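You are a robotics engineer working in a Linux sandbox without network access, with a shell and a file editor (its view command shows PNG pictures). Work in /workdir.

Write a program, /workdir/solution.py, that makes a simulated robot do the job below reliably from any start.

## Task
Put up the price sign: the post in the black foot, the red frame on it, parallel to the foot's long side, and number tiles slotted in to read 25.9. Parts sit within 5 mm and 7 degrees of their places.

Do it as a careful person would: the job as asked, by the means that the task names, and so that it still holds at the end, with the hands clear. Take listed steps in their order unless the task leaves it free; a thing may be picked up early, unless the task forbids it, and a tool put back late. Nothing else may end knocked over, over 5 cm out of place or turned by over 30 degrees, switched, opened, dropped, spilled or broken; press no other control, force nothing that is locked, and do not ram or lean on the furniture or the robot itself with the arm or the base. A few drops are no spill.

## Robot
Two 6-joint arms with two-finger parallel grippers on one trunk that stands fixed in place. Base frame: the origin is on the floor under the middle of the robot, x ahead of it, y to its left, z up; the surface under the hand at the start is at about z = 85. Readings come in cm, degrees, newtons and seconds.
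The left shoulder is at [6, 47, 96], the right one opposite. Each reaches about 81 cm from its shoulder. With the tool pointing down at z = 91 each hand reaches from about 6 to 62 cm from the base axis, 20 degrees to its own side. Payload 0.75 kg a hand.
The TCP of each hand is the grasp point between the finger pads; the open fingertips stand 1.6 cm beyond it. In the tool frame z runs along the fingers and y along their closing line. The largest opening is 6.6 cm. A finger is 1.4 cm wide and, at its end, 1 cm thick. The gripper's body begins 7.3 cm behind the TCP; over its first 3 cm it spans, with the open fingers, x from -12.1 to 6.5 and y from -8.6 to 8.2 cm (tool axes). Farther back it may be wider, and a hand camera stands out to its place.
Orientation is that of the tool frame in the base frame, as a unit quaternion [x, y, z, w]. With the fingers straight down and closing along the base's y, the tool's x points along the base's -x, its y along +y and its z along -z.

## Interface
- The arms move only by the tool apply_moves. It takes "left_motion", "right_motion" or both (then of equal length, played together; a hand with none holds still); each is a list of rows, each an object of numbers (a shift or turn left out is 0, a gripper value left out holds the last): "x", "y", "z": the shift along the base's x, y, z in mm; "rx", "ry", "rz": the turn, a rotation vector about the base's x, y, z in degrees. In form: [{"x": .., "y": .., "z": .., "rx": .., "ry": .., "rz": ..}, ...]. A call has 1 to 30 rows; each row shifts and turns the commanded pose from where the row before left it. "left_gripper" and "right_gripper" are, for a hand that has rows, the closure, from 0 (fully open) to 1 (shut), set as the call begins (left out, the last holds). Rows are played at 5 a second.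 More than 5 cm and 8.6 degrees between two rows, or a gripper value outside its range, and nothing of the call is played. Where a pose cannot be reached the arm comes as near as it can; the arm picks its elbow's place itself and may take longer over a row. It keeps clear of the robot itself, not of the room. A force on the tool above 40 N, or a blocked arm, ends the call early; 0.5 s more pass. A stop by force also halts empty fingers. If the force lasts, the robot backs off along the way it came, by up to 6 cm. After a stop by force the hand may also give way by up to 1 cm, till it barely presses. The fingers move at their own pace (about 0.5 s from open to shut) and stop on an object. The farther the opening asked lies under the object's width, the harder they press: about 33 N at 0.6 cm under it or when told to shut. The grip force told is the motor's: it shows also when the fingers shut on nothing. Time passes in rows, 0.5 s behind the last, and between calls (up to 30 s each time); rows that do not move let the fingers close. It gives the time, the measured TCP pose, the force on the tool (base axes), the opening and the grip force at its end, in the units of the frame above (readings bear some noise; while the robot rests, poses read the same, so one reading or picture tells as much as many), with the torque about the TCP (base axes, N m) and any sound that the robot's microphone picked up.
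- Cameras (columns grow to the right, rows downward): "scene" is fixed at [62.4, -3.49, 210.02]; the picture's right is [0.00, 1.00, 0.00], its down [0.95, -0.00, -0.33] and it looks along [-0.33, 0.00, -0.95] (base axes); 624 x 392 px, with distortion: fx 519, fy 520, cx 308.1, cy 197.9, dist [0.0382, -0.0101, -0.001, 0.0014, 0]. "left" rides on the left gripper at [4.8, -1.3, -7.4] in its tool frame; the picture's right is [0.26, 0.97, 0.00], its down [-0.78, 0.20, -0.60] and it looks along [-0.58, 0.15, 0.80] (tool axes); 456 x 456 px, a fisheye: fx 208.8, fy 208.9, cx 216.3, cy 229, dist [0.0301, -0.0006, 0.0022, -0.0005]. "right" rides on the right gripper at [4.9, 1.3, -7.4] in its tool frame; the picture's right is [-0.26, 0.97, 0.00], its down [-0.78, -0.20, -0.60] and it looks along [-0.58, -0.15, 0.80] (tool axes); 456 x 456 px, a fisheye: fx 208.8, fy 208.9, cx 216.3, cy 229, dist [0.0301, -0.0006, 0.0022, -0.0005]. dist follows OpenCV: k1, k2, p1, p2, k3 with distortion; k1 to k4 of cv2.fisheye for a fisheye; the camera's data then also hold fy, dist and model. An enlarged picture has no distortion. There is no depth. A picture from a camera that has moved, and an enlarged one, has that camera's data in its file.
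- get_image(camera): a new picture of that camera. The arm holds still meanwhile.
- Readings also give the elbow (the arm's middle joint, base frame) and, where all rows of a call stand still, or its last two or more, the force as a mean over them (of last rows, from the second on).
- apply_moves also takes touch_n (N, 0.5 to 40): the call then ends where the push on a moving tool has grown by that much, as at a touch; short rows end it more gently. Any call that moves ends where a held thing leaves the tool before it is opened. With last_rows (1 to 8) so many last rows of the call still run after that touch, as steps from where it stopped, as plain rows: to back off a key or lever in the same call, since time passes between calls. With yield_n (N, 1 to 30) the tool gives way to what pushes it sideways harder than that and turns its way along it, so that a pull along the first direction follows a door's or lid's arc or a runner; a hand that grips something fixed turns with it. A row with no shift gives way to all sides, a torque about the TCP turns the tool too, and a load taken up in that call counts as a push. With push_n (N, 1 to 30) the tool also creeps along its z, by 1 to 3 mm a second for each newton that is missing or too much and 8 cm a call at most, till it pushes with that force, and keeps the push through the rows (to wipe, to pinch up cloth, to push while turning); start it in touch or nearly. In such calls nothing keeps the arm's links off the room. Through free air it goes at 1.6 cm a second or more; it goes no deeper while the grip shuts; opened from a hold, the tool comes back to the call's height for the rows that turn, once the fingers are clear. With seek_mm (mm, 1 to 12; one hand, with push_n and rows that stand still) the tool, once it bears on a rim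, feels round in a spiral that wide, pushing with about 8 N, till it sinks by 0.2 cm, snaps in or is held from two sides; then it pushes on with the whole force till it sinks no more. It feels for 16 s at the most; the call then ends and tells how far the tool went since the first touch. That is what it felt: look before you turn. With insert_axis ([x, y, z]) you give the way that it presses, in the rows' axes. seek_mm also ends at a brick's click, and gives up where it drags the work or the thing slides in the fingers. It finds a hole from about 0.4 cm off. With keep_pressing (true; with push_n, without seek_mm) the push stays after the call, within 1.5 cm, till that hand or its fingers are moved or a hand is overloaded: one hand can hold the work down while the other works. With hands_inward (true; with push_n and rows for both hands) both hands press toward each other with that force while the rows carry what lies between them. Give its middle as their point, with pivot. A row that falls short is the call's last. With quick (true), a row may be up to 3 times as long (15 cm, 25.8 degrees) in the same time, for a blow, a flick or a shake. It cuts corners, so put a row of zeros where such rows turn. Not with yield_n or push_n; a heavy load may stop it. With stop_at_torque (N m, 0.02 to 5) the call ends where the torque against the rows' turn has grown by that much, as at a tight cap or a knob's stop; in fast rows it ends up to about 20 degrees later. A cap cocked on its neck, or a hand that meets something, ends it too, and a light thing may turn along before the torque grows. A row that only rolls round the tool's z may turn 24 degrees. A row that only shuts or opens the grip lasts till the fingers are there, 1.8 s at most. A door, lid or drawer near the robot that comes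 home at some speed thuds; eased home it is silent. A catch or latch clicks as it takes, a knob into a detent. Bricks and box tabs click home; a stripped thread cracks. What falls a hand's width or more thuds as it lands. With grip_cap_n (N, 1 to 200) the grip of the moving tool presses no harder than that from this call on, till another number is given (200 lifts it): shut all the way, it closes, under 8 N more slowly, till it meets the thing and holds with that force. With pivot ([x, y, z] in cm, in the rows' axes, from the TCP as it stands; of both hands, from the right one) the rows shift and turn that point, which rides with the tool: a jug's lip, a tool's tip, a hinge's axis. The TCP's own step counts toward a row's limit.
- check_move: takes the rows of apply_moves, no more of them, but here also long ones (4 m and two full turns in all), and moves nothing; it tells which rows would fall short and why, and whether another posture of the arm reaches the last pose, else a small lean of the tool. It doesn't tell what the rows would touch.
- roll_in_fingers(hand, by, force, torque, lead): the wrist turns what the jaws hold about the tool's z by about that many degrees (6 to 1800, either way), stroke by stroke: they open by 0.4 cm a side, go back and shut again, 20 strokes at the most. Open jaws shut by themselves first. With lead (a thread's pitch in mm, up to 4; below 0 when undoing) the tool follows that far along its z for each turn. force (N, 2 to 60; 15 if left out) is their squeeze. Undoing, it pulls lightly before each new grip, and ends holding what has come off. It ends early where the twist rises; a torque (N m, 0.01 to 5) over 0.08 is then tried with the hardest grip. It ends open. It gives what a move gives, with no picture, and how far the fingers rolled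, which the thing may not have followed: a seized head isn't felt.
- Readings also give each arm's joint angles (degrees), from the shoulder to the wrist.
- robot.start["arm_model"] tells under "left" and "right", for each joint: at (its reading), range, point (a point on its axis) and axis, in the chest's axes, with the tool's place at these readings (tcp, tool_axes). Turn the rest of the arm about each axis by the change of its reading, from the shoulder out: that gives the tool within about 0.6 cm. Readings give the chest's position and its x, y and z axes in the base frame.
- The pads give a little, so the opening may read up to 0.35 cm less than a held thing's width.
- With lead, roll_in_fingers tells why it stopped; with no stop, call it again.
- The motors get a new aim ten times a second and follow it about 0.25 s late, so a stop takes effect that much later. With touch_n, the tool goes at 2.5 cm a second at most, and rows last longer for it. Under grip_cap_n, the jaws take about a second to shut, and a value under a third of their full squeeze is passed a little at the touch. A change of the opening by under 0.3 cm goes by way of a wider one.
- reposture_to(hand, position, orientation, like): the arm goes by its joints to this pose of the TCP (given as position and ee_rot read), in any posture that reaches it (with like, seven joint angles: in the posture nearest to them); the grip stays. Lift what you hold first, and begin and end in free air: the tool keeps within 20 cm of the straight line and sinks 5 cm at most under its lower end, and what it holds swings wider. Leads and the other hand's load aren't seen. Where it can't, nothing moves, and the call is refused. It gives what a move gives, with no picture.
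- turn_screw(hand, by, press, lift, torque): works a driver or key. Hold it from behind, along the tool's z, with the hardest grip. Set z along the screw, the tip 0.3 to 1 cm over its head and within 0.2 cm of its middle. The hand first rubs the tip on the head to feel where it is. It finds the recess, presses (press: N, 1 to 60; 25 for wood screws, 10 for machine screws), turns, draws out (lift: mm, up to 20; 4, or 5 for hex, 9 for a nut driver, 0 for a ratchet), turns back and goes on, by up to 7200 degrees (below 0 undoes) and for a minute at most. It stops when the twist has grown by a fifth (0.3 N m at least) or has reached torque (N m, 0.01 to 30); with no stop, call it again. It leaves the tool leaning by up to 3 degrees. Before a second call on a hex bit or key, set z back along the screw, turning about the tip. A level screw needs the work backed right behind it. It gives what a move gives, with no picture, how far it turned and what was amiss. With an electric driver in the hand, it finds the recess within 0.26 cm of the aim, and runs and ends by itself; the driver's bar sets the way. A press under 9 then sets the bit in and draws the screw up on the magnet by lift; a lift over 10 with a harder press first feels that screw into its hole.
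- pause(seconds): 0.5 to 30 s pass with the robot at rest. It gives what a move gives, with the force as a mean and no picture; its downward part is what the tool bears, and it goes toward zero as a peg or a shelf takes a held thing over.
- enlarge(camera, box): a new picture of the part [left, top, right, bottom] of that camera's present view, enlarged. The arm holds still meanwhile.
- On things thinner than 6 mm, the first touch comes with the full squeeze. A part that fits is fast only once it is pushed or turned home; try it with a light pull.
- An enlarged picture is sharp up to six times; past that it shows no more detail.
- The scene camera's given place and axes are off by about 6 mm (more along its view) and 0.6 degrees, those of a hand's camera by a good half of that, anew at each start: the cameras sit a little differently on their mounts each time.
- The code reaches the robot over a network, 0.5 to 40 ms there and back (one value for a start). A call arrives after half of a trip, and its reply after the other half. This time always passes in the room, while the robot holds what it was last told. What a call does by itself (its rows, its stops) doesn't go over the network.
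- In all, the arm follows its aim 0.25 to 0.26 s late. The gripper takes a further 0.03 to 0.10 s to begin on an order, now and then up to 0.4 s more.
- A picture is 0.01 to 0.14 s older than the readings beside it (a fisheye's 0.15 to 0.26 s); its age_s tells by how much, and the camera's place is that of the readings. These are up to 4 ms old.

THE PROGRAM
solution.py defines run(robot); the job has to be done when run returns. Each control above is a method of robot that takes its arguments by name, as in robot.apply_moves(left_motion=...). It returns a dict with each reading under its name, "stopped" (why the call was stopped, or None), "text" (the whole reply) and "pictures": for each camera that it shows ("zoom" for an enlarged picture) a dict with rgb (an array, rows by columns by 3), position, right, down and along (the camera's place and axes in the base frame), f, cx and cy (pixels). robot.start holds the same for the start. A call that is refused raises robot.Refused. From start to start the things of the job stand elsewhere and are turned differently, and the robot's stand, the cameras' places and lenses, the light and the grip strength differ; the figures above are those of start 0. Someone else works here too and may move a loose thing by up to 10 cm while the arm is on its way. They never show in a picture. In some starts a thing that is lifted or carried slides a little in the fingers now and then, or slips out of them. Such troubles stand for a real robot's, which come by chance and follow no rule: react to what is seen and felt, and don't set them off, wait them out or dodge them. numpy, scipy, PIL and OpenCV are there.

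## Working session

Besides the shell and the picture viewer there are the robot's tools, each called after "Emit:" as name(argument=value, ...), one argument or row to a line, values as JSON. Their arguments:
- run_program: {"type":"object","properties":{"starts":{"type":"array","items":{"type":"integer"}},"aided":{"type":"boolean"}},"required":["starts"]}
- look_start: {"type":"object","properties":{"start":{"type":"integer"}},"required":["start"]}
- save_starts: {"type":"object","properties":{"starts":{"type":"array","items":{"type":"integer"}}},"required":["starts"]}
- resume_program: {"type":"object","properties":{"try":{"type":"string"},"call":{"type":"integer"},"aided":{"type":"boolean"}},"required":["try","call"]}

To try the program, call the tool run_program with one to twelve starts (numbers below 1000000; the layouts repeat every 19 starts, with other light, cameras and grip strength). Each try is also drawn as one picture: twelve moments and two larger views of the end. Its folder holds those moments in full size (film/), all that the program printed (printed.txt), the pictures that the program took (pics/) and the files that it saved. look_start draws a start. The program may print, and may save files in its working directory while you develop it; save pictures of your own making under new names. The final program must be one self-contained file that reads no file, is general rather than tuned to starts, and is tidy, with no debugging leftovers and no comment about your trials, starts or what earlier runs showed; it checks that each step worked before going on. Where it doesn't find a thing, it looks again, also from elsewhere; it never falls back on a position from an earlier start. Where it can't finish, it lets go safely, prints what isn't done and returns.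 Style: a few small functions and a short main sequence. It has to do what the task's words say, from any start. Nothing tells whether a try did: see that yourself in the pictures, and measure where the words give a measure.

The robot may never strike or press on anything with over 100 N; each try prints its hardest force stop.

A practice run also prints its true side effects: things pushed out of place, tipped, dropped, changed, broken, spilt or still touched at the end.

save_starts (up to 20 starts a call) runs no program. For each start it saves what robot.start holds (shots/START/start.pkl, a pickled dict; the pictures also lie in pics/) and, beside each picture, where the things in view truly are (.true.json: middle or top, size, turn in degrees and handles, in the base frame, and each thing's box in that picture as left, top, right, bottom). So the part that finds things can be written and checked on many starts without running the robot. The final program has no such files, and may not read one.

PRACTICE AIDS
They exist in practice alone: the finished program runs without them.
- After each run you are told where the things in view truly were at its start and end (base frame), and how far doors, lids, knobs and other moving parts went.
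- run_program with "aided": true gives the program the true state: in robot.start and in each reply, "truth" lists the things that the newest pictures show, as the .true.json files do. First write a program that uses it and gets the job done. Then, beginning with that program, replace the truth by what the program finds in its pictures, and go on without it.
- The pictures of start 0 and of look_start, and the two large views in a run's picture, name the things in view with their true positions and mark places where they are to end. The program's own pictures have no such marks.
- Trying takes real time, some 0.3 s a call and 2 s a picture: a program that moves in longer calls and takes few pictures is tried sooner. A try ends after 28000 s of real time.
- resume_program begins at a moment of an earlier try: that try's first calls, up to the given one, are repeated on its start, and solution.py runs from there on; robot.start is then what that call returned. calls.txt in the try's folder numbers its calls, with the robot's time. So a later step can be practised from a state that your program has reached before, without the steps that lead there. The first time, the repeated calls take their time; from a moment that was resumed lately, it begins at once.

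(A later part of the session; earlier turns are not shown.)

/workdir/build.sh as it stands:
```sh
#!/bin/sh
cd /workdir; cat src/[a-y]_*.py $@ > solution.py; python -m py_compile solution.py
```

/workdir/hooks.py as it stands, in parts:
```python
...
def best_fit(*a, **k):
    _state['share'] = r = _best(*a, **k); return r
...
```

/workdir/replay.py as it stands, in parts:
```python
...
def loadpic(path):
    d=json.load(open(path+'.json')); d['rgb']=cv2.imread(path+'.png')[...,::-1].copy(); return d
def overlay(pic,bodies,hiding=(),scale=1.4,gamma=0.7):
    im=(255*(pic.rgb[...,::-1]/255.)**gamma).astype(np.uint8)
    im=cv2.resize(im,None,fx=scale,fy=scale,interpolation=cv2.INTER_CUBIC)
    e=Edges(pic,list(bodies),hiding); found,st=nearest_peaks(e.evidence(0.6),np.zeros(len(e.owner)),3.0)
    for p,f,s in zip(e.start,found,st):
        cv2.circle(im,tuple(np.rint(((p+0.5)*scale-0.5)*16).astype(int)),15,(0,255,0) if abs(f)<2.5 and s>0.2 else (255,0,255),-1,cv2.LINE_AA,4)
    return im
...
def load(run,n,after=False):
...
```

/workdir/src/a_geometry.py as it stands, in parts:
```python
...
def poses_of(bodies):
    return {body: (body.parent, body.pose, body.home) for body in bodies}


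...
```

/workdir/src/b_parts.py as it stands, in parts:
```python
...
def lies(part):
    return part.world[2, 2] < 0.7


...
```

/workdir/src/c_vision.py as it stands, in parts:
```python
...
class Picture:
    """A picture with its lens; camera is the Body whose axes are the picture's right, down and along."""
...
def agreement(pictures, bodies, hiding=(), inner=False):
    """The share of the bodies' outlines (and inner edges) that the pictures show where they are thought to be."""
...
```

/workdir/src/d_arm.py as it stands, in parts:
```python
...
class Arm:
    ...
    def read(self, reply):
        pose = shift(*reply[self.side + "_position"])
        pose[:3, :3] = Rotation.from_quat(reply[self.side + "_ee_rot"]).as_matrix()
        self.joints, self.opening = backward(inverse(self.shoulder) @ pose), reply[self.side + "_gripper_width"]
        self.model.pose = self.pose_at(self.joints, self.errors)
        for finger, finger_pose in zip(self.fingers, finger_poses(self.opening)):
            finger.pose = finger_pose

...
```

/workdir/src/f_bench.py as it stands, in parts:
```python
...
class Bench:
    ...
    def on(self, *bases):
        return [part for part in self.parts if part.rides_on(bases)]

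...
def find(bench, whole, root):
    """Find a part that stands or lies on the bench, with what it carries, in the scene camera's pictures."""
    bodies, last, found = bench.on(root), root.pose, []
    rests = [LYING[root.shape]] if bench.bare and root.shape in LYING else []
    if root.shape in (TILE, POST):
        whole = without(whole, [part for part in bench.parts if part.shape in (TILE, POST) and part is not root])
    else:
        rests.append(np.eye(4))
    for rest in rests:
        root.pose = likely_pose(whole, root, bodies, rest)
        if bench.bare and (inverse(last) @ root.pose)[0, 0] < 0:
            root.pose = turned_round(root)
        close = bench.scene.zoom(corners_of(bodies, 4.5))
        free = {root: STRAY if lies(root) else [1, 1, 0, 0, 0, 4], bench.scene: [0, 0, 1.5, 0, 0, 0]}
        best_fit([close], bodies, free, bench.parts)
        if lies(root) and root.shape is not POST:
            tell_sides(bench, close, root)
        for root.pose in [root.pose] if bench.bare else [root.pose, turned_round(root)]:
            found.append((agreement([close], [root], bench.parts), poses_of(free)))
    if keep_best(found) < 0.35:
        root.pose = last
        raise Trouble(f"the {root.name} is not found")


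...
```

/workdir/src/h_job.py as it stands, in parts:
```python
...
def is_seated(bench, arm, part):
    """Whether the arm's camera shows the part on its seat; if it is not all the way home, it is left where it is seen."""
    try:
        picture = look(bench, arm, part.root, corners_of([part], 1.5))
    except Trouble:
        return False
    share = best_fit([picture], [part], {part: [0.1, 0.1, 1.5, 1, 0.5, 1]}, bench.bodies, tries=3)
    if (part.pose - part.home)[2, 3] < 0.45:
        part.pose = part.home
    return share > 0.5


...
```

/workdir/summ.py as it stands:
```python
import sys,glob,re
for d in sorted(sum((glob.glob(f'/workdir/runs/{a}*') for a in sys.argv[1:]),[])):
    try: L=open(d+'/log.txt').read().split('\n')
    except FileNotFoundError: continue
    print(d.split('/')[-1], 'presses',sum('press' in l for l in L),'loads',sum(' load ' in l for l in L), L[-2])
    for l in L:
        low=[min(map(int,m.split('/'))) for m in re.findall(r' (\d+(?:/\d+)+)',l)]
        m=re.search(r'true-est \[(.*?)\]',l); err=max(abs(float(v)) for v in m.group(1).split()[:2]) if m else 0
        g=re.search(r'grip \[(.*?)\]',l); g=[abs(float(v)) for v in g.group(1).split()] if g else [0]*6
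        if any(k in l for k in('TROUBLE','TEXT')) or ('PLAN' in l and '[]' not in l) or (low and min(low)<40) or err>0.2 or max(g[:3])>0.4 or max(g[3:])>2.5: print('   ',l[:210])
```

```bash
cd /workdir && python summ.py 034 | cut -c1-170 | grep -v "dropped on"; sed -n '/DROP tile/,$p' runs/034_start5/log.txt | cut -c1-200 | head -9; sed -n '/DROP tile/,$p' runs/034_start4/log.txt | cut -c1-200 | grep -E "seated|find tile|look" | head -7;  sed -n '/DROP tile/,$p' runs/034_start0/log.txt | cut -c1-200 | head -11
```

```text
034_start0 presses 5 loads 10 [316 680s] END cpu 144
    [103 225s] TROUBLE the foot is not where it was
    [103 225s]   seated frame False share 0.38 height 0.00 true-est [18.49 -2.57 -9.90] yaw 2 tilts 0 0
    [181 392s] s030 look left foot [ 0.07  0.07 -0.15  0.05  0.33  0.13] 67/30
    [181 392s]   seated tile False share 0.08 height 0.00 true-est [-35.96  -1.01 -12.26] yaw 18 tilts 0 0
034_start1 presses 2 loads 4 [299 666s] END cpu 186
    [34 88s] PLAN 180 [('foot', [0.0, 0.0], 26)] 2s
    [127 284s] TROUBLE the foot is not where it was
    [127 284s]   seated frame False share 0.41 height 0.00 true-est [19.28  4.71 -9.90] yaw 27 tilts 0 0
    [151 338s] s028 load frame off [-0.19  0.21  2.30 -3.59  1.10 -0.70] grip [-0.09  0.01 -0.19 -0.04 -0.65  0.07] 94/88/84/79 72/55/100/97 true-est [-0.26 -0.05 -0.15] 
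    [176 385s]   seated frame True share 0.92 height 0.00 true-est [-0.12  0.29 -0.10] yaw -0 tilts 0 0
    [191 428s] TEXT None ['heard: thud']
    [206 455s] s035 look left foot [ 0.05 -0.09 -0.28 -0.09 -0.14 -0.01] 68/34
    [206 455s]   seated tile False share 0.06 height 0.00 true-est [  15.95   -4.80 -100.94] yaw -44 tilts 90 0
    [212 470s]   seated tile False share 0.14 height 0.00 true-est [-49.16  24.45 -88.70] yaw 24 tilts 90 0
    [215 478s] TROUBLE the fallen tile does not show its digit
    [227 503s] s040 look left foot [ 0.07 -0.09 -0.16  0.01 -0.15  0.05] 64/27
    [227 503s]   seated tile False share 0.04 height 0.00 true-est [  15.96   -5.01 -100.98] yaw -44 tilts 90 0
    [233 519s]   seated tile False share 0.16 height 0.00 true-est [-49.19  24.38 -88.70] yaw 24 tilts 90 0
    [236 527s] TROUBLE the fallen tile does not show its digit
    [248 549s] s045 look left foot [ 0.11 -0.07 -0.19  0.00 -0.08  0.17] 64/30
    [248 549s]   seated tile False share 0.02 height 0.00 true-est [  15.97   -4.75 -100.94] yaw -43 tilts 90 0
    [254 564s]   seated tile False share 0.17 height 0.00 true-est [-49.15  24.46 -88.70] yaw 24 tilts 90 0
    [257 572s] TROUBLE the fallen tile does not show its digit
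    [269 595s] s050 look right foot [ 0.01  0.01 -0.41  0.07 -0.05 -0.07] 77/32
    [269 595s]   seated tile False share 0.02 height 0.00 true-est [  16.03   -4.90 -100.99] yaw -45 tilts 90 0
    [275 611s]   seated tile False share 0.18 height 0.00 true-est [-49.14  24.48 -88.70] yaw 24 tilts 90 0
    [278 620s] TROUBLE the fallen tile does not show its digit
    [290 643s] s055 look left foot [ 0.03 -0.09 -0.27 -0.22 -0.20 -0.07] 77/29
    [290 643s]   seated tile False share 0.00 height 0.00 true-est [  15.95   -4.85 -100.93] yaw -44 tilts 90 0
    [296 658s]   seated tile False share 0.28 height 0.00 true-est [-49.20  24.37 -88.70] yaw 24 tilts 90 0
    [299 666s] TROUBLE the fallen tile does not show its digit
    [299 666s] TROUBLE too many setbacks
034_start4 presses 2 loads 4 [304 652s] END cpu 180
    [37 91s] PLAN 180 [('foot', [-3.0, -2.0], 13)] 2s
    [45 107s] TROUBLE the foot is not where it was
    [128 278s] TROUBLE the foot is not where it was
    [128 278s]   seated frame False share 0.41 height 0.00 true-est [ -1.41  19.11 -12.50] yaw 35 tilts 90 0
    [158 346s] s029 load frame off [0.34 0.58 3.30 8.40 1.66 0.30] grip [-0.11  0.03  0.55  2.02 -1.26  0.86] 95/30/90/0 80/94/87/95 true-est [-0.23 -0.05  0.10] yaw -0 t
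    [166 367s] s030 load frame off [ 0.17 -0.05  1.13 -2.17 -0.12 -0.18] grip [-0.23  0.05  0.50  1.40  0.30  0.12] 89/10/80/0 88/100/99/98 true-est [-0.35 -0.15  0.22] y
    [211 468s]   seated tile False share 0.36 height 0.00 true-est [  7.53 -26.57 -15.29] yaw 44 tilts 100 0
    [217 483s]   seated tile False share 0.05 height 0.68 true-est [ 3.85 -2.93 -3.78] yaw 1 tilts 100 0
    [220 490s] TROUBLE the fallen tile does not show its digit
    [232 510s]   seated tile False share 0.15 height 0.72 true-est [  7.89 -26.43 -16.12] yaw 43 tilts 100 0
    [238 523s]   seated tile False share 0.03 height 1.86 true-est [ 3.83 -2.93 -4.96] yaw 1 tilts 100 0
    [241 530s] TROUBLE the fallen tile does not show its digit
    [253 550s] s046 look right foot [-0.03 -0.03 -0.04 -0.33 -0.11  0.00] 68/39
    [253 550s]   seated tile False share 0.08 height 0.00 true-est [  8.02 -26.34 -15.34] yaw 43 tilts 100 0
    [259 564s]   seated tile False share 0.02 height 0.00 true-est [ 3.84 -2.92 -3.10] yaw 1 tilts 100 0
    [262 570s] TROUBLE the fallen tile does not show its digit
    [274 589s]   seated tile False share 0.00 height 0.00 true-est [  8.12 -26.38 -15.31] yaw 43 tilts 100 0
    [280 603s]   seated tile False share 0.02 height 0.00 true-est [ 3.84 -2.92 -3.10] yaw 1 tilts 100 0
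    [283 609s] TROUBLE the fallen tile does not show its digit
    [295 632s]   seated tile False share 0.10 height 0.00 true-est [  8.11 -26.29 -15.31] yaw 43 tilts 100 0
    [301 646s]   seated tile False share 0.08 height 1.85 true-est [ 3.81 -2.92 -4.95] yaw 1 tilts 100 0
    [304 652s] TROUBLE the fallen tile does not show its digit
    [304 652s] TROUBLE too many setbacks
034_start5 presses 4 loads 8 [267 581s] END cpu 125
    [55 125s] s012 load post off [-0.25 -0.63  2.74 -0.15  1.51 -0.11] grip [ 0.02 -0.01 -0.04 -0.05 -0.35  0.07] 36/100/87/100 82/95/86/98 true-est [ 0.03 -0.10 -0.14] y
    [103 215s] TROUBLE the foot is not where it was
    [103 215s]   seated frame False share 0.32 height 0.00 true-est [-8.64 -6.71 -9.90] yaw 4 tilts 0 0
    [177 370s]   seated tile True share 0.51 height 0.00 true-est [ -5.82  34.34 -12.25] yaw 12 tilts 0 0
    [208 437s] s034 load tile off [ 0.07 -0.07  1.30 -0.43  0.15 -0.56] grip [-0.09 -0.02 -0.07 -0.25  0.06  0.21] 71/80/33/75 92/93/100/100 true-est [-0.06 -0.04 -0.05] 
[161 338s] DROP tile
[164 342s] TROUBLE dropped on purpose
[171 353s] s028 find foot [30.90 -3.12 87.08] x [-0.99  0.11  0.00] z [0.00 0.00 1.00] 37 [31.7, -2.5, 86.9] 173.0 0
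[172 353s] s029 find holder [ 38.36 -30.17  86.36] x [ 0.09 -1.00  0.00] z [0.00 0.00 1.00] 97 [39.1, -29.1, 86.2] -85.0 0
[174 369s]   see right aside 0 tilt 39 dist 16 strain 0.00
[177 370s] s030 look right foot [-0.15 -0.01  0.06 -0.19 -0.23 -0.35] 87/57
[177 370s]   seated tile True share 0.51 height 0.00 true-est [ -5.82  34.34 -12.25] yaw 12 tilts 0 0
[178 377s] GRASP tile right x 0.6 heading 180 tilt 40  strain 0.00
[183 385s] s031 look right holder [ 0.07  0.02  0.07 -0.17  0.76  0.23] 83/89
[211 468s] s036 look left foot [-0.12 -0.18 -0.08 -0.18 -0.58 -0.57] 89/70
[211 468s]   seated tile False share 0.36 height 0.00 true-est [  7.53 -26.57 -15.29] yaw 44 tilts 100 0
[217 483s] s037 look right holder [-0.05 -0.02 -0.12 -0.06 -0.95  0.49] 80/58
[217 483s]   seated tile False share 0.05 height 0.68 true-est [ 3.85 -2.93 -3.78] yaw 1 tilts 100 0
[220 490s] s038 find tile [ 39.51 -35.46  85.19] x [-0.87 -0.49  0.03] z [-0.49  0.87 -0.02] 96 [40.4, -35.0, 85.8] 27.0 100
[232 510s] s041 look right foot [-0.06  0.01 -0.03 -0.49 -0.21 -0.26] 78/44
[232 510s]   seated tile False share 0.15 height 0.72 true-est [  7.89 -26.43 -16.12] yaw 43 tilts 100 0
[165 363s] DROP tile
[168 367s] TROUBLE dropped on purpose
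[175 377s] s028 find foot [33.87  2.84 87.08] x [0.00 1.00 0.00] z [0.00 0.00 1.00] 81 [33.4, 2.4, 86.9] 90.0 0
[176 377s] s029 find holder [ 35.08 -21.09  86.36] x [ 0.30 -0.95  0.00] z [0.00 0.00 1.00] 96 [34.6, -21.5, 86.2] -72.0 0
[178 391s]   see left aside 0 tilt 40 dist 16 strain 0.51
[181 392s] s030 look left foot [ 0.07  0.07 -0.15  0.05  0.33  0.13] 67/30
[181 392s]   seated tile False share 0.08 height 0.00 true-est [-35.96  -1.01 -12.26] yaw 18 tilts 0 0
[184 406s]   see right aside 9 tilt 41 dist 22 strain 0.44
[187 407s] s031 look right holder [ 0.02  0.11 -0.11  0.14 -0.13  0.07] 89/83
[187 407s]   seated tile True share 0.99 height 0.00 true-est [0.16 0.05 0.00] yaw 0 tilts 0 0
[188 414s] GRASP tile right x 0.6 heading 180 tilt 50  strain 0.01
```

```bash
cd /workdir && grep -h "seated" runs/03[0-4]*/log.txt | awk '{k=$4" "$5; s[k]=s[k]" "$7} END{for(k in s) print k": "s[k]}' | python -c "
import sys
for l in sys.stdin:
    k,v=l.split(':'); 
    try: v=sorted(map(float,v.split())); print(k,len(v),v[:8],v[-4:])
    except Exception as e: print(k,e)
"; grep -h " find " runs/03[0-4]*/log.txt | python -c "
import sys,re,collections
d=collections.defaultdict(list)
for l in sys.stdin:
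    m=re.search(r'find (\w+) .*z \[.*?\] (\d+)',l)
    if m: d[m.group(1)].append(int(m.group(2)))
for k,v in d.items(): print(k,len(v),sorted(v)[:14])
"
python - <<'E'
exec(open('replay.py').read().split("if __name__")[0])
ims=[]
for run,n,who in (('034_start5',28,'foot'),('034_start5',30,None),('034_start4',38,'tile')):
    name,args,robot=load(run,n,after=True)
    bench=args[0]
    r=[r for r in robot.replies if r[1] is not None][-1]
    pic=Picture(loadpic(robot.files[r[1]-1]),bench.scene if who else args[1].camera)
    im=overlay(pic,bench.on(args[2]),bench.parts,1.2)
    ims.append(cv2.resize(im,(int(400*im.shape[1]/im.shape[0]),400)))
cv2.imwrite('tmp/a.jpg',np.hstack(ims))
E
```

```text
tile False 21 [0.0, 0.0, 0.02, 0.02, 0.02, 0.02, 0.03, 0.04] [0.17, 0.18, 0.28, 0.36]
frame False 8 [0.3, 0.32, 0.37, 0.38, 0.38, 0.4, 0.41, 0.41] [0.38, 0.4, 0.41, 0.41]
post True 9 [0.86, 0.9, 0.92, 0.93, 0.93, 0.94, 0.95, 0.96] [0.94, 0.95, 0.96, 0.97]
frame True 8 [0.92, 0.98, 0.98, 0.98, 0.99, 0.99, 1.0, 1.0] [0.99, 0.99, 1.0, 1.0]
tile True 19 [0.51, 0.95, 0.99, 0.99, 0.99, 0.99, 0.99, 0.99] [1.0, 1.0, 1.0, 1.0]
foot 40 [37, 81, 82, 83, 83, 86, 90, 90, 90, 91, 91, 92, 92, 94]
frame 27 [40, 51, 56, 56, 59, 64, 67, 68, 70, 74, 93, 97, 98, 98]
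holder 40 [84, 87, 87, 87, 87, 88, 88, 89, 90, 90, 91, 93, 93, 93]
tile 10 [10, 14, 14, 36, 38, 96, 98, 98, 98, 100]
```

View /workdir/tmp/a.jpg

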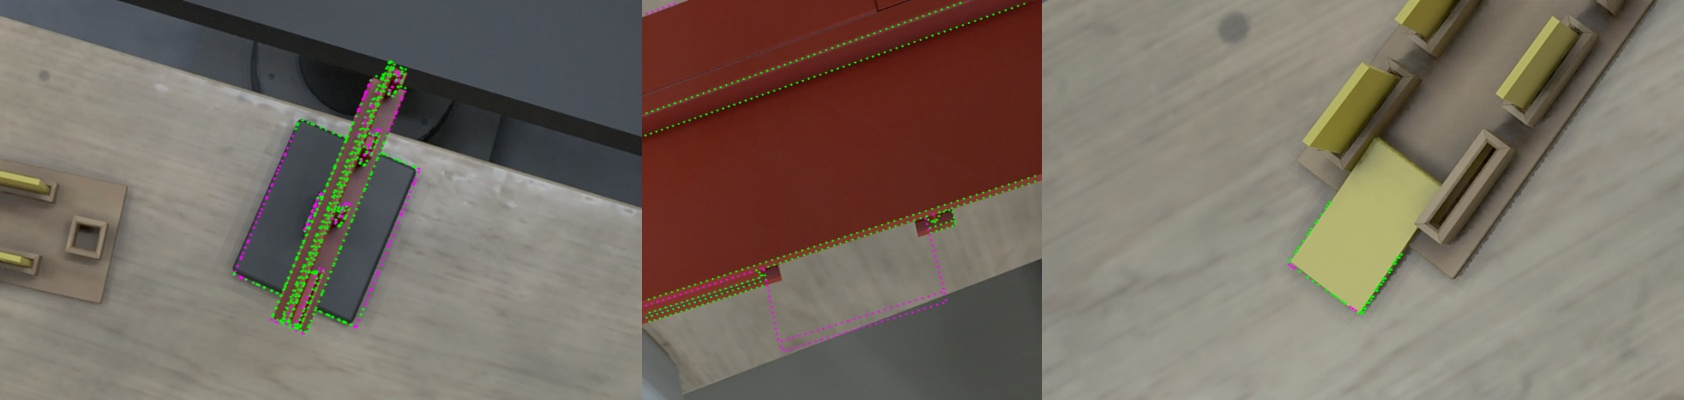

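```bash
cd /workdir && python - <<'E'
p='src/f_bench.py'; s=open(p).read()
s=s.replace("""        best_fit([close], bodies, free, bench.parts)
        if lies(root) and""","""        share = best_fit([close], bodies, free, bench.parts)
        if lies(root) and""")
s=s.replace("found.append((agreement([close], [root], bench.parts), poses_of(free)))","found.append(((share + agreement([close], [root], bench.parts)) / 2, poses_of(free)))")
open(p,'w').write(s)
p='src/h_job.py'; s=open(p).read()
s=s.replace("return share > 0.5","return share > 0.72")
open(p,'w').write(s)
E
sed -i "s/^DROP = .*/DROP = 'post tile free'/" hooks.py && ./build.sh hooks.py && python -c "import solution" && rm -f log.txt
```

```text
(no output)
```

Emit:
run_program(
  starts=[2,3,7,13],
  aided=true,
)

```text
start 2: the program ran to its end; ended at 589 s after 291 calls; force stops 0; side effects: none; picture: runs/035_start2/film.png
truly, at the start (base frame, cm): sign foot middle [38.8, 0.5, 86.9], turned 86.0 degrees; sign post middle [36.9, -15.0, 91.1], turned -82.0 degrees; price frame middle [39.4, 22.1, 88.8], turned -47.0 degrees; number two tile middle [36.7, -33.2, 88.9], turned -82.0 degrees; number five tile middle [40.5, -20.1, 88.9], turned -82.0 degrees; number nine tile middle [42.2, -32.4, 88.9], turned -82.0 degrees; number eight tile middle [34.9, -20.9, 88.9], turned -82.0 degrees; number one tile middle [35.8, -27.1, 88.9], turned -82.0 degrees; power switch middle [52.7, 25.5, 90.0], turned to 10.0 degrees (shut -10.0, open 10.0); number four tile middle [41.4, -26.3, 88.9], turned -82.0 degrees; tile holder middle [38.3, -24.7, 86.2], turned -82.0 degrees; clear key middle [57.5, 23.0, 89.9], slid to -0.0 (shut 0.0, open 0.3); print key middle [57.5, 28.0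, 89.9], slid to -0.0 (shut 0.0, open 0.3); price station middle [66.5, 16.5, 95.7], turned -90.0 degrees; left bench drawer middle [42.2, -16.2, 69.1], slid to 0.0 (shut 0.0, open 38.0); right-foot cream plush mule middle [67.0, -12.6, 88.8], turned -87.0 degrees
truly, at the end (base frame, cm): sign foot middle [38.6, 0.5, 86.9], turned 88.0 degrees; sign post middle [38.6, 0.5, 91.7], turned -92.0 degrees; price frame middle [38.7, 0.5, 98.6], turned -91.0 degrees; number two tile middle [36.1, 26.6, 85.2], turned -149.0 degrees; number five tile middle [40.4, -20.1, 88.9], turned -82.0 degrees; number nine tile middle [42.2, -32.4, 88.9], turned -81.0 degrees; number one tile middle [35.7, -27.1, 88.9], turned -81.0 degrees; number four tile middle [41.3, -26.3, 88.9], turned -81.0 degrees; number eight tile middle [34.8, -21.0, 88.9], turned -82.0 degrees; tile holder middle [38.2, -24.7, 86.2], turned -81.0 degrees; power switch middle [52.7, 25.5, 90.0], turned to 10.0 degrees (shut -10.0, open 10.0)
truly, parts that move: power switch turns from -10 (shut) to 10 (open) degrees: 10 at the start, 10 to 10 on the way, 10 at the end; clear key slides from 0 (shut) to 3 (open) mm: -0 at the start, -0 to -0 on the way, -0 at the end; print key slides from 0 (shut) to 3 (open) mm: -0 at the start, -0 to -0 on the way, -0 at the end; left bench drawer slides from 0 (shut) to 380 (open) mm: 0 at the start, 0 to 0 on the way, 0 at the end; printer lid turns from 0 (shut) to 105 (open) degrees: -0 at the start, -0 to -0 on the way, -0 at the end
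Setback: dropped on purpose
Setback: dropped on purpose
Setback: the fallen tile does not show its digit
Setback: the fallen tile does not show its digit
Setback: the fallen tile does not show its digit
Setback: the fallen tile does not show its digit
Setback: the fallen tile does not show its digit
Giving up: too many setbacks
Not done: the tile 2 is not in its place
Not done: the tile 5 is not in its place
Not done: the tile 9 is not in its place

start 3: the program ran to its end; ended at 437 s after 215 calls; force stops 0; side effects: none; picture: runs/035_start3/film.png
truly, at the start (base frame, cm): sign foot middle [35.0, -7.7, 86.9], turned -164.0 degrees; sign post middle [43.8, -26.6, 91.1], turned -101.0 degrees; price frame middle [39.9, 7.6, 88.8], turned 28.0 degrees; number two tile middle [37.5, -43.7, 88.9], turned -101.0 degrees; number five tile middle [45.4, -32.7, 88.9], turned -101.0 degrees; number nine tile middle [43.0, -44.8, 88.9], turned -101.0 degrees; number eight tile middle [40.0, -31.6, 88.9], turned -101.0 degrees; number one tile middle [38.7, -37.6, 88.9], turned -101.0 degrees; number four tile middle [44.2, -38.7, 88.9], turned -101.0 degrees; tile holder middle [41.9, -36.2, 86.2], turned -101.0 degrees; power switch middle [52.7, 10.5, 90.0], turned to 10.0 degrees (shut -10.0, open 10.0); clear key middle [57.5, 8.0, 89.9], slid to -0.0 (shut 0.0, open 0.3); print key middle [57.5, 13.0, 89.9], slid to -0.0 (shut 0.0, open 0.3); right-foot cream plush mule middle [67.0, -27.6, 88.8], turned -87.0 degrees; left-foot cream plush mule middle [67.0, -39.9, 88.7], turned -93.0 degrees; price station middle [66.5, 1.5, 95.7], turned -90.0 degrees
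truly, at the end (base frame, cm): sign foot middle [35.0, -7.7, 86.9], turned -164.0 degrees; sign post middle [31.9, -0.3, 85.8], turned 104.0 degrees; price frame middle [39.8, 7.7, 88.8], turned 26.0 degrees; number two tile middle [37.5, -43.7, 88.9], turned -101.0 degrees; number five tile middle [45.4, -32.7, 88.9], turned -101.0 degrees; number nine tile middle [43.0, -44.8, 88.9], turned -101.0 degrees; number one tile middle [38.7, -37.6, 88.9], turned -101.0 degrees; number four tile middle [44.2, -38.7, 88.9], turned -101.0 degrees; number eight tile middle [39.9, -31.6, 88.9], turned -101.0 degrees; tile holder middle [41.8, -36.2, 86.2], turned -101.0 degrees
truly, parts that move: power switch turns from -10 (shut) to 10 (open) degrees: 10 at the start, 10 to 10 on the way, 10 at the end; clear key slides from 0 (shut) to 3 (open) mm: -0 at the start, -0 to -0 on the way, -0 at the end; print key slides from 0 (shut) to 3 (open) mm: -0 at the start, -0 to -0 on the way, -0 at the end; left bench drawer slides from 0 (shut) to 380 (open) mm: 0 at the start, 0 to 0 on the way, 0 at the end; printer lid turns from 0 (shut) to 105 (open) degrees: -0 at the start, -0 to -0 on the way, -0 at the end
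Setback: dropped on purpose
Setback: the fingers missed the post
Setback: the fingers missed the post
Setback: the fingers missed the post
Setback: the fingers missed the post
Setback: the fingers missed the post
Giving up: too many setbacks
Not done: the post is not in its place
Not done: the frame is not in its place
Not done: the tile 2 is not in its place
Not done: the tile 5 is not in its place
Not done: the tile 9 is not in its place

start 7: the program ran to its end; ended at 535 s after 228 calls; force stops 0; side effects: sign foot is still touched; picture: runs/035_start7/film.png
truly, at the start (base frame, cm): sign foot middle [31.6, 3.8, 86.9], turned -27.0 degrees; sign post middle [39.9, -17.6, 91.1], turned -97.0 degrees; price frame middle [44.6, -1.8, 88.8], turned -102.0 degrees; number two tile middle [34.9, -35.1, 88.9], turned -97.0 degrees; number five tile middle [42.0, -23.5, 88.9], turned -97.0 degrees; number nine tile middle [40.5, -35.8, 88.9], turned -97.0 degrees; number eight tile middle [36.4, -22.8, 88.9], turned -97.0 degrees; number one tile middle [35.7, -29.0, 88.9], turned -97.0 degrees; number four tile middle [41.2, -29.6, 88.9], turned -97.0 degrees; tile holder middle [38.7, -27.3, 86.2], turned -97.0 degrees; power switch middle [52.7, 15.5, 90.0], turned to 10.0 degrees (shut -10.0, open 10.0); clear key middle [57.5, 13.0, 89.9], slid to -0.0 (shut 0.0, open 0.3); print key middle [57.5, 18.0, 89.9], slid to -0.0 (shut 0.0, open 0.3); right-foot cream plush mule middle [67.0, -22.6, 88.8], turned -87.0 degrees; left bench drawer middle [42.2, -26.2, 69.1], slid to 0.0 (shut 0.0, open 38.0); price station middle [66.5, 6.5, 95.7], turned -90.0 degrees
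truly, at the end (base frame, cm): sign foot middle [22.7, -8.7, 86.7], turned -51.0 degrees; sign post middle [37.8, -5.7, 85.8], turned -46.0 degrees; price frame middle [47.2, -2.4, 88.8], turned -99.0 degrees; number two tile middle [34.9, -35.2, 88.9], turned -97.0 degrees; number five tile middle [41.9, -23.5, 88.9], turned -97.0 degrees; number nine tile middle [40.5, -35.8, 88.9], turned -97.0 degrees; number one tile middle [35.6, -29.0, 88.9], turned -97.0 degrees; number four tile middle [41.2, -29.6, 88.9], turned -97.0 degrees; number eight tile middle [36.4, -22.8, 88.9], turned -97.0 degrees; tile holder middle [38.7, -27.3, 86.2], turned -97.0 degrees
truly, parts that move: power switch turns from -10 (shut) to 10 (open) degrees: 10 at the start, 10 to 10 on the way, 10 at the end; clear key slides from 0 (shut) to 3 (open) mm: -0 at the start, -0 to -0 on the way, -0 at the end; print key slides from 0 (shut) to 3 (open) mm: -0 at the start, -0 to -0 on the way, -0 at the end; left bench drawer slides from 0 (shut) to 380 (open) mm: 0 at the start, 0 to 0 on the way, 0 at the end; printer lid turns from 0 (shut) to 105 (open) degrees: -0 at the start, -0 to -0 on the way, -0 at the end
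Setback: dropped on purpose
Setback: the arms cannot reach the sign
Setback: the right arm stopped: stopped in row 25 (right hand): the held thing left the tool; the commanded pose is now the measured one
Setback: the arms cannot reach the sign
Setback: the arms cannot reach the sign
Setback: the arms cannot reach the sign
Giving up: too many setbacks
Not done: the post is not in its place
Not done: the frame is not in its place
Not done: the tile 2 is not in its place
Not done: the tile 5 is not in its place
Not done: the tile 9 is not in its place

start 13: the program ran to its end; ended at 552 s after 252 calls; force stops 0; side effects: none; picture: runs/035_start13/film.png
truly, at the start (base frame, cm): sign foot middle [38.1, 4.7, 86.9], turned 170.0 degrees; sign post middle [35.8, -6.5, 91.1], turned -78.0 degrees; price frame middle [36.6, 22.1, 88.8], turned -45.0 degrees; number two tile middle [36.9, -24.6, 88.9], turned -78.0 degrees; number five tile middle [39.7, -11.3, 88.9], turned -78.0 degrees; number nine tile middle [42.4, -23.5, 88.9], turned -78.0 degrees; number eight tile middle [34.3, -12.5, 88.9], turned -78.0 degrees; number one tile middle [35.6, -18.6, 88.9], turned -78.0 degrees; number four tile middle [41.1, -17.4, 88.9], turned -78.0 degrees; tile holder middle [37.9, -16.0, 86.2], turned -78.0 degrees; power switch middle [52.7, 30.5, 90.0], turned to 10.0 degrees (shut -10.0, open 10.0); clear key middle [57.5, 28.0, 89.9], slid to -0.0 (shut 0.0, open 0.3); print key middle [57.5, 33.0, 89.9], slid to -0.0 (shut 0.0, open 0.3); left bench drawer middle [42.2, -11.2, 69.1], slid to 0.0 (shut 0.0, open 38.0); price station middle [66.5, 21.5, 95.7], turned -90.0 degrees; right-foot cream plush mule middle [67.0, -7.6, 88.8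], turned -87.0 degrees
truly, at the end (base frame, cm): sign foot middle [29.8, 9.6, 86.9], turned -112.0 degrees; sign post middle [29.8, 9.6, 91.7], turned -112.0 degrees; price frame middle [29.8, 9.6, 98.6], turned -112.0 degrees; number two tile middle [31.4, 28.9, 85.2], turned 142.0 degrees; number five tile middle [39.7, -11.4, 88.9], turned -78.0 degrees; number nine tile middle [42.3, -23.5, 88.9], turned -78.0 degrees; number one tile middle [35.5, -18.6, 88.9], turned -78.0 degrees; power switch middle [52.7, 30.5, 90.0], turned to 10.0 degrees (shut -10.0, open 10.0); number four tile middle [41.0, -17.4, 88.9], turned -78.0 degrees; print key middle [57.5, 33.0, 89.9], slid to -0.0 (shut 0.0, open 0.3); number eight tile middle [34.2, -12.6, 88.9], turned -78.0 degrees; tile holder middle [37.9, -16.1, 86.2], turned -78.0 degrees
truly, parts that move: power switch turns from -10 (shut) to 10 (open) degrees: 10 at the start, 10 to 10 on the way, 10 at the end; clear key slides from 0 (shut) to 3 (open) mm: -0 at the start, -0 to -0 on the way, -0 at the end; print key slides from 0 (shut) to 3 (open) mm: -0 at the start, -0 to -0 on the way, -0 at the end; left bench drawer slides from 0 (shut) to 380 (open) mm: 0 at the start, 0 to 0 on the way, 0 at the end; printer lid turns from 0 (shut) to 105 (open) degrees: -0 at the start, -0 to -0 on the way, -0 at the end
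Setback: the foot is not where it was
Setback: dropped on purpose
Setback: dropped on purpose
Setback: the right arm stopped: out of reach
Setback: no hand can bring the tile to its place
Setback: no hand can bring the tile to its place
Setback: no hand can bring the tile to its place
Setback: no hand can bring the tile to its place
Giving up: too many setbacks
Not done: the tile 2 is not in its place
Not done: the tile 5 is not in its place
Not done: the tile 9 is not in its place
```

```bash
cd /workdir && for s in 3 7; do echo == $s; sed -n '/DROP post/,$p' runs/035_start$s/log.txt | cut -c1-175 | grep -vE "find (holder|frame)|  see " | head -24; done; echo == 13; sed -n '/DROP tile/,$p' runs/035_start13/log.txt | cut -c1-175 | grep -vE "find (holder|foot)|  see |seated" | head -14; echo == 2;  grep -E "find (tile|post)|GRASP post" runs/035_start2/log.txt | head -4 | cut -c1-175
```

```text
== 3
[49 100s] DROP post
[52 104s] TROUBLE dropped on purpose
[59 114s] s012 find foot [34.77 -6.55 87.08] x [0.96 0.27 0.00] z [0.00 0.00 1.00] 97 [35.0, -7.7, 86.9] -164.0 0
[67 134s] s015 look left foot [ 0.14 -0.02 -0.03  0.06 -0.47 -0.14] 56/60
[67 134s]   seated post False share 0.26 height 1.27 true-est [-0.93  7.99 -7.17] yaw -2 tilts 90 0
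[73 149s] s016 look right holder [-0.08  0.07 -0.07  0.61 -0.32 -0.36] 72/64
[73 149s]   seated post False share 0.27 height 0.00 true-est [-23.38 -16.72  -5.30] yaw 25 tilts 90 0
[76 156s] s017 find post [ 19.54 -21.92  85.96] x [-0.99 -0.00  0.14] z [ 0.01 -1.00  0.01] 85 [31.9, -0.3, 85.8] 104.0 90
[76 156s] PLAN 0 [] 0s
[76 156s] GRASP post right x -0.0 heading 90 tilt 80 lies strain 0.62
[82 169s] s018 look right post [-0.06  0.16 -0.02 -0.21 -0.05  0.15] 59/61
[86 175s] s019 look right post [-0.03 -0.02 -0.03  0.01  0.00 -0.01] 69/57
[93 189s] TROUBLE the fingers missed the post
[101 202s] s020 find foot [34.77 -6.55 87.08] x [0.96 0.27 0.00] z [0.00 0.00 1.00] 96 [35.0, -7.7, 86.9] -164.0 0
[105 202s] s023 find post [ 19.50 -22.01  85.93] x [-0.99 -0.00  0.14] z [ 0.00 -1.00  0.00] 83 [31.9, -0.3, 85.8] 104.0 90
[105 202s] PLAN 0 [] 0s
[105 202s] GRASP post right x -0.0 heading 90 tilt 80 lies strain 0.64
[111 226s] s024 look right post [-0.01 -0.01  0.05  0.03 -0.02  0.00] 58/52
[115 232s] s025 look right post [ 0.01  0.09 -0.01 -0.06  0.00  0.06] 63/68
[123 247s] TROUBLE the fingers missed the post
[131 260s] s026 find foot [34.77 -6.55 87.08] x [0.96 0.27 0.00] z [0.00 0.00 1.00] 96 [35.0, -7.7, 86.9] -164.0 0
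[135 260s] s029 find post [ 19.60 -22.04  86.08] x [-0.99 -0.01  0.14] z [ 0.01 -1.00  0.02] 85 [31.9, -0.3, 85.8] 104.0 90
[135 260s] PLAN 0 [] 0s
[135 260s] GRASP post right x -0.0 heading 90 tilt 80 lies strain 0.58
== 7
[73 162s] DROP post
[76 166s] TROUBLE dropped on purpose
[83 176s] s018 find foot [32.37 -1.73 87.08] x [-1.00  0.03  0.00] z [0.00 0.00 1.00] 93 [31.2, -0.1, 86.9] -2.0 0
[90 196s] TROUBLE the foot is not where it was
[90 196s] s021 look right foot [0.00 0.00 0.00 0.00 0.00 0.00] 28
[90 196s]   seated post False share 0.50 height 0.00 true-est [-10.26   1.54  -3.30] yaw -8 tilts 106 0
[96 210s] s022 look right holder [ 0.25  0.39 -0.13 -0.59  0.32  0.15] 66/63
[96 210s]   seated post False share 0.25 height 0.00 true-est [-15.54  -0.28  -2.70] yaw -3 tilts 106 0
[99 218s] s023 find post [41.26 -2.62 85.58] x [-0.10 -0.99  0.03] z [-0.99  0.10 -0.03] 96 [41.4, -2.0, 88.4] -100.0 106
[99 218s] PLAN 0 [('foot', [-3.0, -2.0], 0)] 2s
[99 218s] GRASP foot right x 0.0 heading 180 tilt 30  strain 0.05
[104 229s] s024 look right foot [ 0.19  0.09  0.07  0.59 -0.81 -0.12] 61/80
[110 241s] s025 look right foot [ 0.67  0.17 -0.39  0.62 -0.38 -0.04] 77/61
[112 248s]   held 2.84 [0.00 0.00 0.15 0.00 0.46 0.00]
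[120 267s] s026 find foot [28.19 -4.02 87.08] x [-1.00  0.05  0.00] z [0.00 0.00 1.00] 56 [27.0, -2.4, 86.8] -2.0 1
[124 267s] s029 find post [33.97 -2.07 85.93] x [ 1.00 -0.04 -0.00] z [0.04 1.00 0.01] 62 [36.8, -2.8, 86.6] -78.0 82
[124 267s] PLAN 0 [('foot', [0.0, -4.0], 0)] 1s
[124 267s] GRASP foot right x 0.0 heading 180 tilt 25  strain 0.00
[129 286s] s030 look right foot [-0.10  0.16  0.04  0.44 -0.61  0.12] 59/100
[133 293s] s031 look right foot [-0.08  0.18 -0.13  0.84  0.11 -0.35] 64/100
[136 302s]   held 2.8 [-0.09  0.00 -0.05  0.00  0.02  0.00]
[144 320s] s032 find foot [27.83 -8.17 87.08] x [-1.00  0.05  0.00] z [0.00 0.00 1.00] 48 [26.7, -6.7, 86.8] -3.0 2
[148 320s] s035 find post [33.38 -6.59 85.84] x [ 1.00 -0.06 -0.00] z [0.06 1.00 0.00] 79 [37.3, -5.3, 86.5] -52.0 84
[148 320s] TROUBLE the arms cannot reach the sign
== 13
[186 422s] DROP tile
[189 426s] TEXT stopped in row 3 (right hand): the held thing left the tool; the commanded pose is now the measured one ['stopped in row 3 (right hand): the held thing left th
[189 426s] TROUBLE dropped on purpose
[203 453s] s037 look left foot [-0.18 -0.13 -0.55  0.10 -0.11  0.02] 76/32
[206 464s] TEXT None ['right hand out of reach, approached as far as the arm can: row 2 (row 2: joint 5 at its end (1 is at the shoulder); short by 2.1 cm and 2.0 degrees)']
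[206 464s] TROUBLE the right arm stopped: out of reach
[219 485s] s040 look left foot [ 0.02 -0.04 -0.17  0.26 -0.18  0.44] 73/48
[225 500s] s041 look right holder [ 0.10 -0.19  0.01 -0.40  0.17  0.66] 78/53
[228 508s] s042 find tile [31.43 28.48 85.34] x [-0.79  0.62 -0.00] z [-0.62 -0.79 -0.02] 100 [31.4, 28.9, 85.2] 142.0 90
[236 515s] s045 find tile [31.43 28.49 85.34] x [-0.79  0.62 -0.00] z [-0.62 -0.79 -0.02] 100 [31.4, 28.9, 85.2] 142.0 90
[244 530s] s048 find tile [31.44 28.48 85.35] x [-0.79  0.62 -0.00] z [-0.62 -0.79 -0.02] 100 [31.4, 28.9, 85.2] 142.0 90
[252 542s] s051 find tile [31.44 28.49 85.36] x [-0.79  0.62 -0.00] z [-0.62 -0.79 -0.01] 100 [31.4, 28.9, 85.2] 142.0 90
[252 542s] TROUBLE too many setbacks
[252 542s] END cpu 156
== 2
[34 65s] GRASP post right x 0.0 heading 90 tilt 35  strain 0.00
[74 152s] s017 find post [36.35 13.85 85.68] x [ 0.16 -0.99  0.01] z [ 0.99  0.16 -0.01] 97 [34.1, 14.9, 85.8] -82.0 90
[74 152s] GRASP post left x -0.0 heading 90 tilt 90 lies strain 0.00
[207 422s] s034 find tile [36.47 24.81 85.22] x [-0.85 -0.52 -0.05] z [ 0.52 -0.85  0.03] 100 [36.1, 26.6, 85.2] -149.0 90
```

```bash
cd /workdir && grep -l "left the tool" runs/*/log.txt; for f in $(grep -l "TROUBLE.*left the tool" runs/0[0-2]*/log.txt runs/03[01]*/log.txt); do echo $f; grep -m1 -B2 "TEXT.*left the tool" $f | cut -c1-150; done; sed -n '/DROP post/,$p' runs/035_start7/log.txt | cut -c1-175 | grep -vE "find (holder|frame)|  see " | sed -n 25,40p
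```

```text
runs/027_start13/log.txt
runs/027_start27/log.txt
runs/031_start100/log.txt
runs/031_start101/log.txt
runs/035_start13/log.txt
runs/035_start7/log.txt
runs/027_start13/log.txt
[120 242s] s019 look left frame [ 0.10 -0.16 -0.21 -0.54  0.51 -0.22] 93/98
[122 248s]   held 1.07 [-0.05  0.00 -0.06  0.00 -0.12  0.00]
[124 253s] TEXT stopped in row 8 (left hand): the held thing left the tool; the commanded pose is now the measured one ['stopped in row 8 (left hand):
runs/027_start27/log.txt
[125 297s]   down left calls 5 [-0.05 -0.03  0.02] 0.06
[126 298s]   held 1.07 [ 0.04  0.00 -0.02  0.00 -0.17  0.00]
[128 303s] TEXT stopped in row 8 (left hand): the held thing left the tool; the commanded pose is now the measured one ['stops so far: 1, the hardest 
runs/031_start100/log.txt
[238 458s]   press (-0.18 -0.00 5.19|3) (-0.15 -0.09 4.20|3) (-0.16 -0.00 2.75|1) (-0.15 -0.03 1.85|3) (-0.37 -0.04 0.89|4) (-0.57 -0.24 0.82|8)
[239 461s] TROUBLE the tile does not go in
[244 472s] TEXT stopped in row 11 (right hand): the held thing left the tool; the commanded pose is now the measured one ['heard: thud, thud', 'stoppe
runs/031_start101/log.txt
[119 221s] s019 look left frame [ 0.50  0.26  0.11 -0.11  0.11 -0.07] 98/94
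[122 228s]   held 1.05 [0.07 0.00 0.08 0.00 0.25 0.00]
[124 233s] TEXT stopped in row 1 (left hand): the held thing left the tool; the commanded pose is now the measured one ['stopped in row 1 (left hand):
[154 357s] s036 find foot [27.83 -8.17 87.08] x [-1.00  0.06  0.00] z [0.00 0.00 1.00] 40 [26.7, -6.7, 86.8] -3.0 2
[158 357s] s039 find post [33.38 -6.59 85.81] x [ 1.00 -0.06 -0.01] z [ 0.06  1.00 -0.00] 73 [37.3, -5.3, 86.5] -52.0 84
[158 357s] PLAN 180 [('foot', [2.0, -3.0], -26)] 4s
[158 357s] GRASP foot right x 0.0 heading 0 tilt 20  strain 0.01
[164 386s] s040 look right foot [0.21 0.36 0.16 1.32 0.64 0.28] 76/85
[168 392s] s041 look right foot [ 0.22  0.11  0.09 -0.34 -0.52 -0.09] 59/29
[170 399s]   held 2.78 [-0.02  0.00  0.15  0.00  0.03  0.00]
[179 420s] s042 find foot [ 27.30 -10.70  87.08] x [-0.92  0.40  0.00] z [0.00 0.00 1.00] 58 [25.8, -9.1, 86.8] -24.0 2
[183 420s] s045 find post [37.87 -8.53 85.81] x [ 0.70 -0.72  0.01] z [-0.72 -0.70  0.01] 99 [37.8, -5.7, 85.8] -46.0 90
[183 420s] PLAN 180 [('foot', [0.0, 0.0], -65)] 2s
[183 420s] GRASP foot right x 0.0 heading -90 tilt 20  strain 0.00
[188 446s] s046 look right foot [-0.25 -0.73  0.08 -0.83 -0.06  0.10] 76/15
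[192 452s] s047 look right foot [-0.30 -0.47  0.10 -1.25  0.40  0.35] 58/100
[194 460s]   held 2.78 [-0.04  0.00  0.07  0.00  0.03  0.00]
[195 465s] TEXT stopped in row 25 (right hand): the held thing left the tool; the commanded pose is now the measured one ['stopped in row 25 (right hand): the held thing left 
[195 465s] TROUBLE the right arm stopped: stopped in row 25 (right hand): the held thing left the tool; the commanded pose is now the measured one
```

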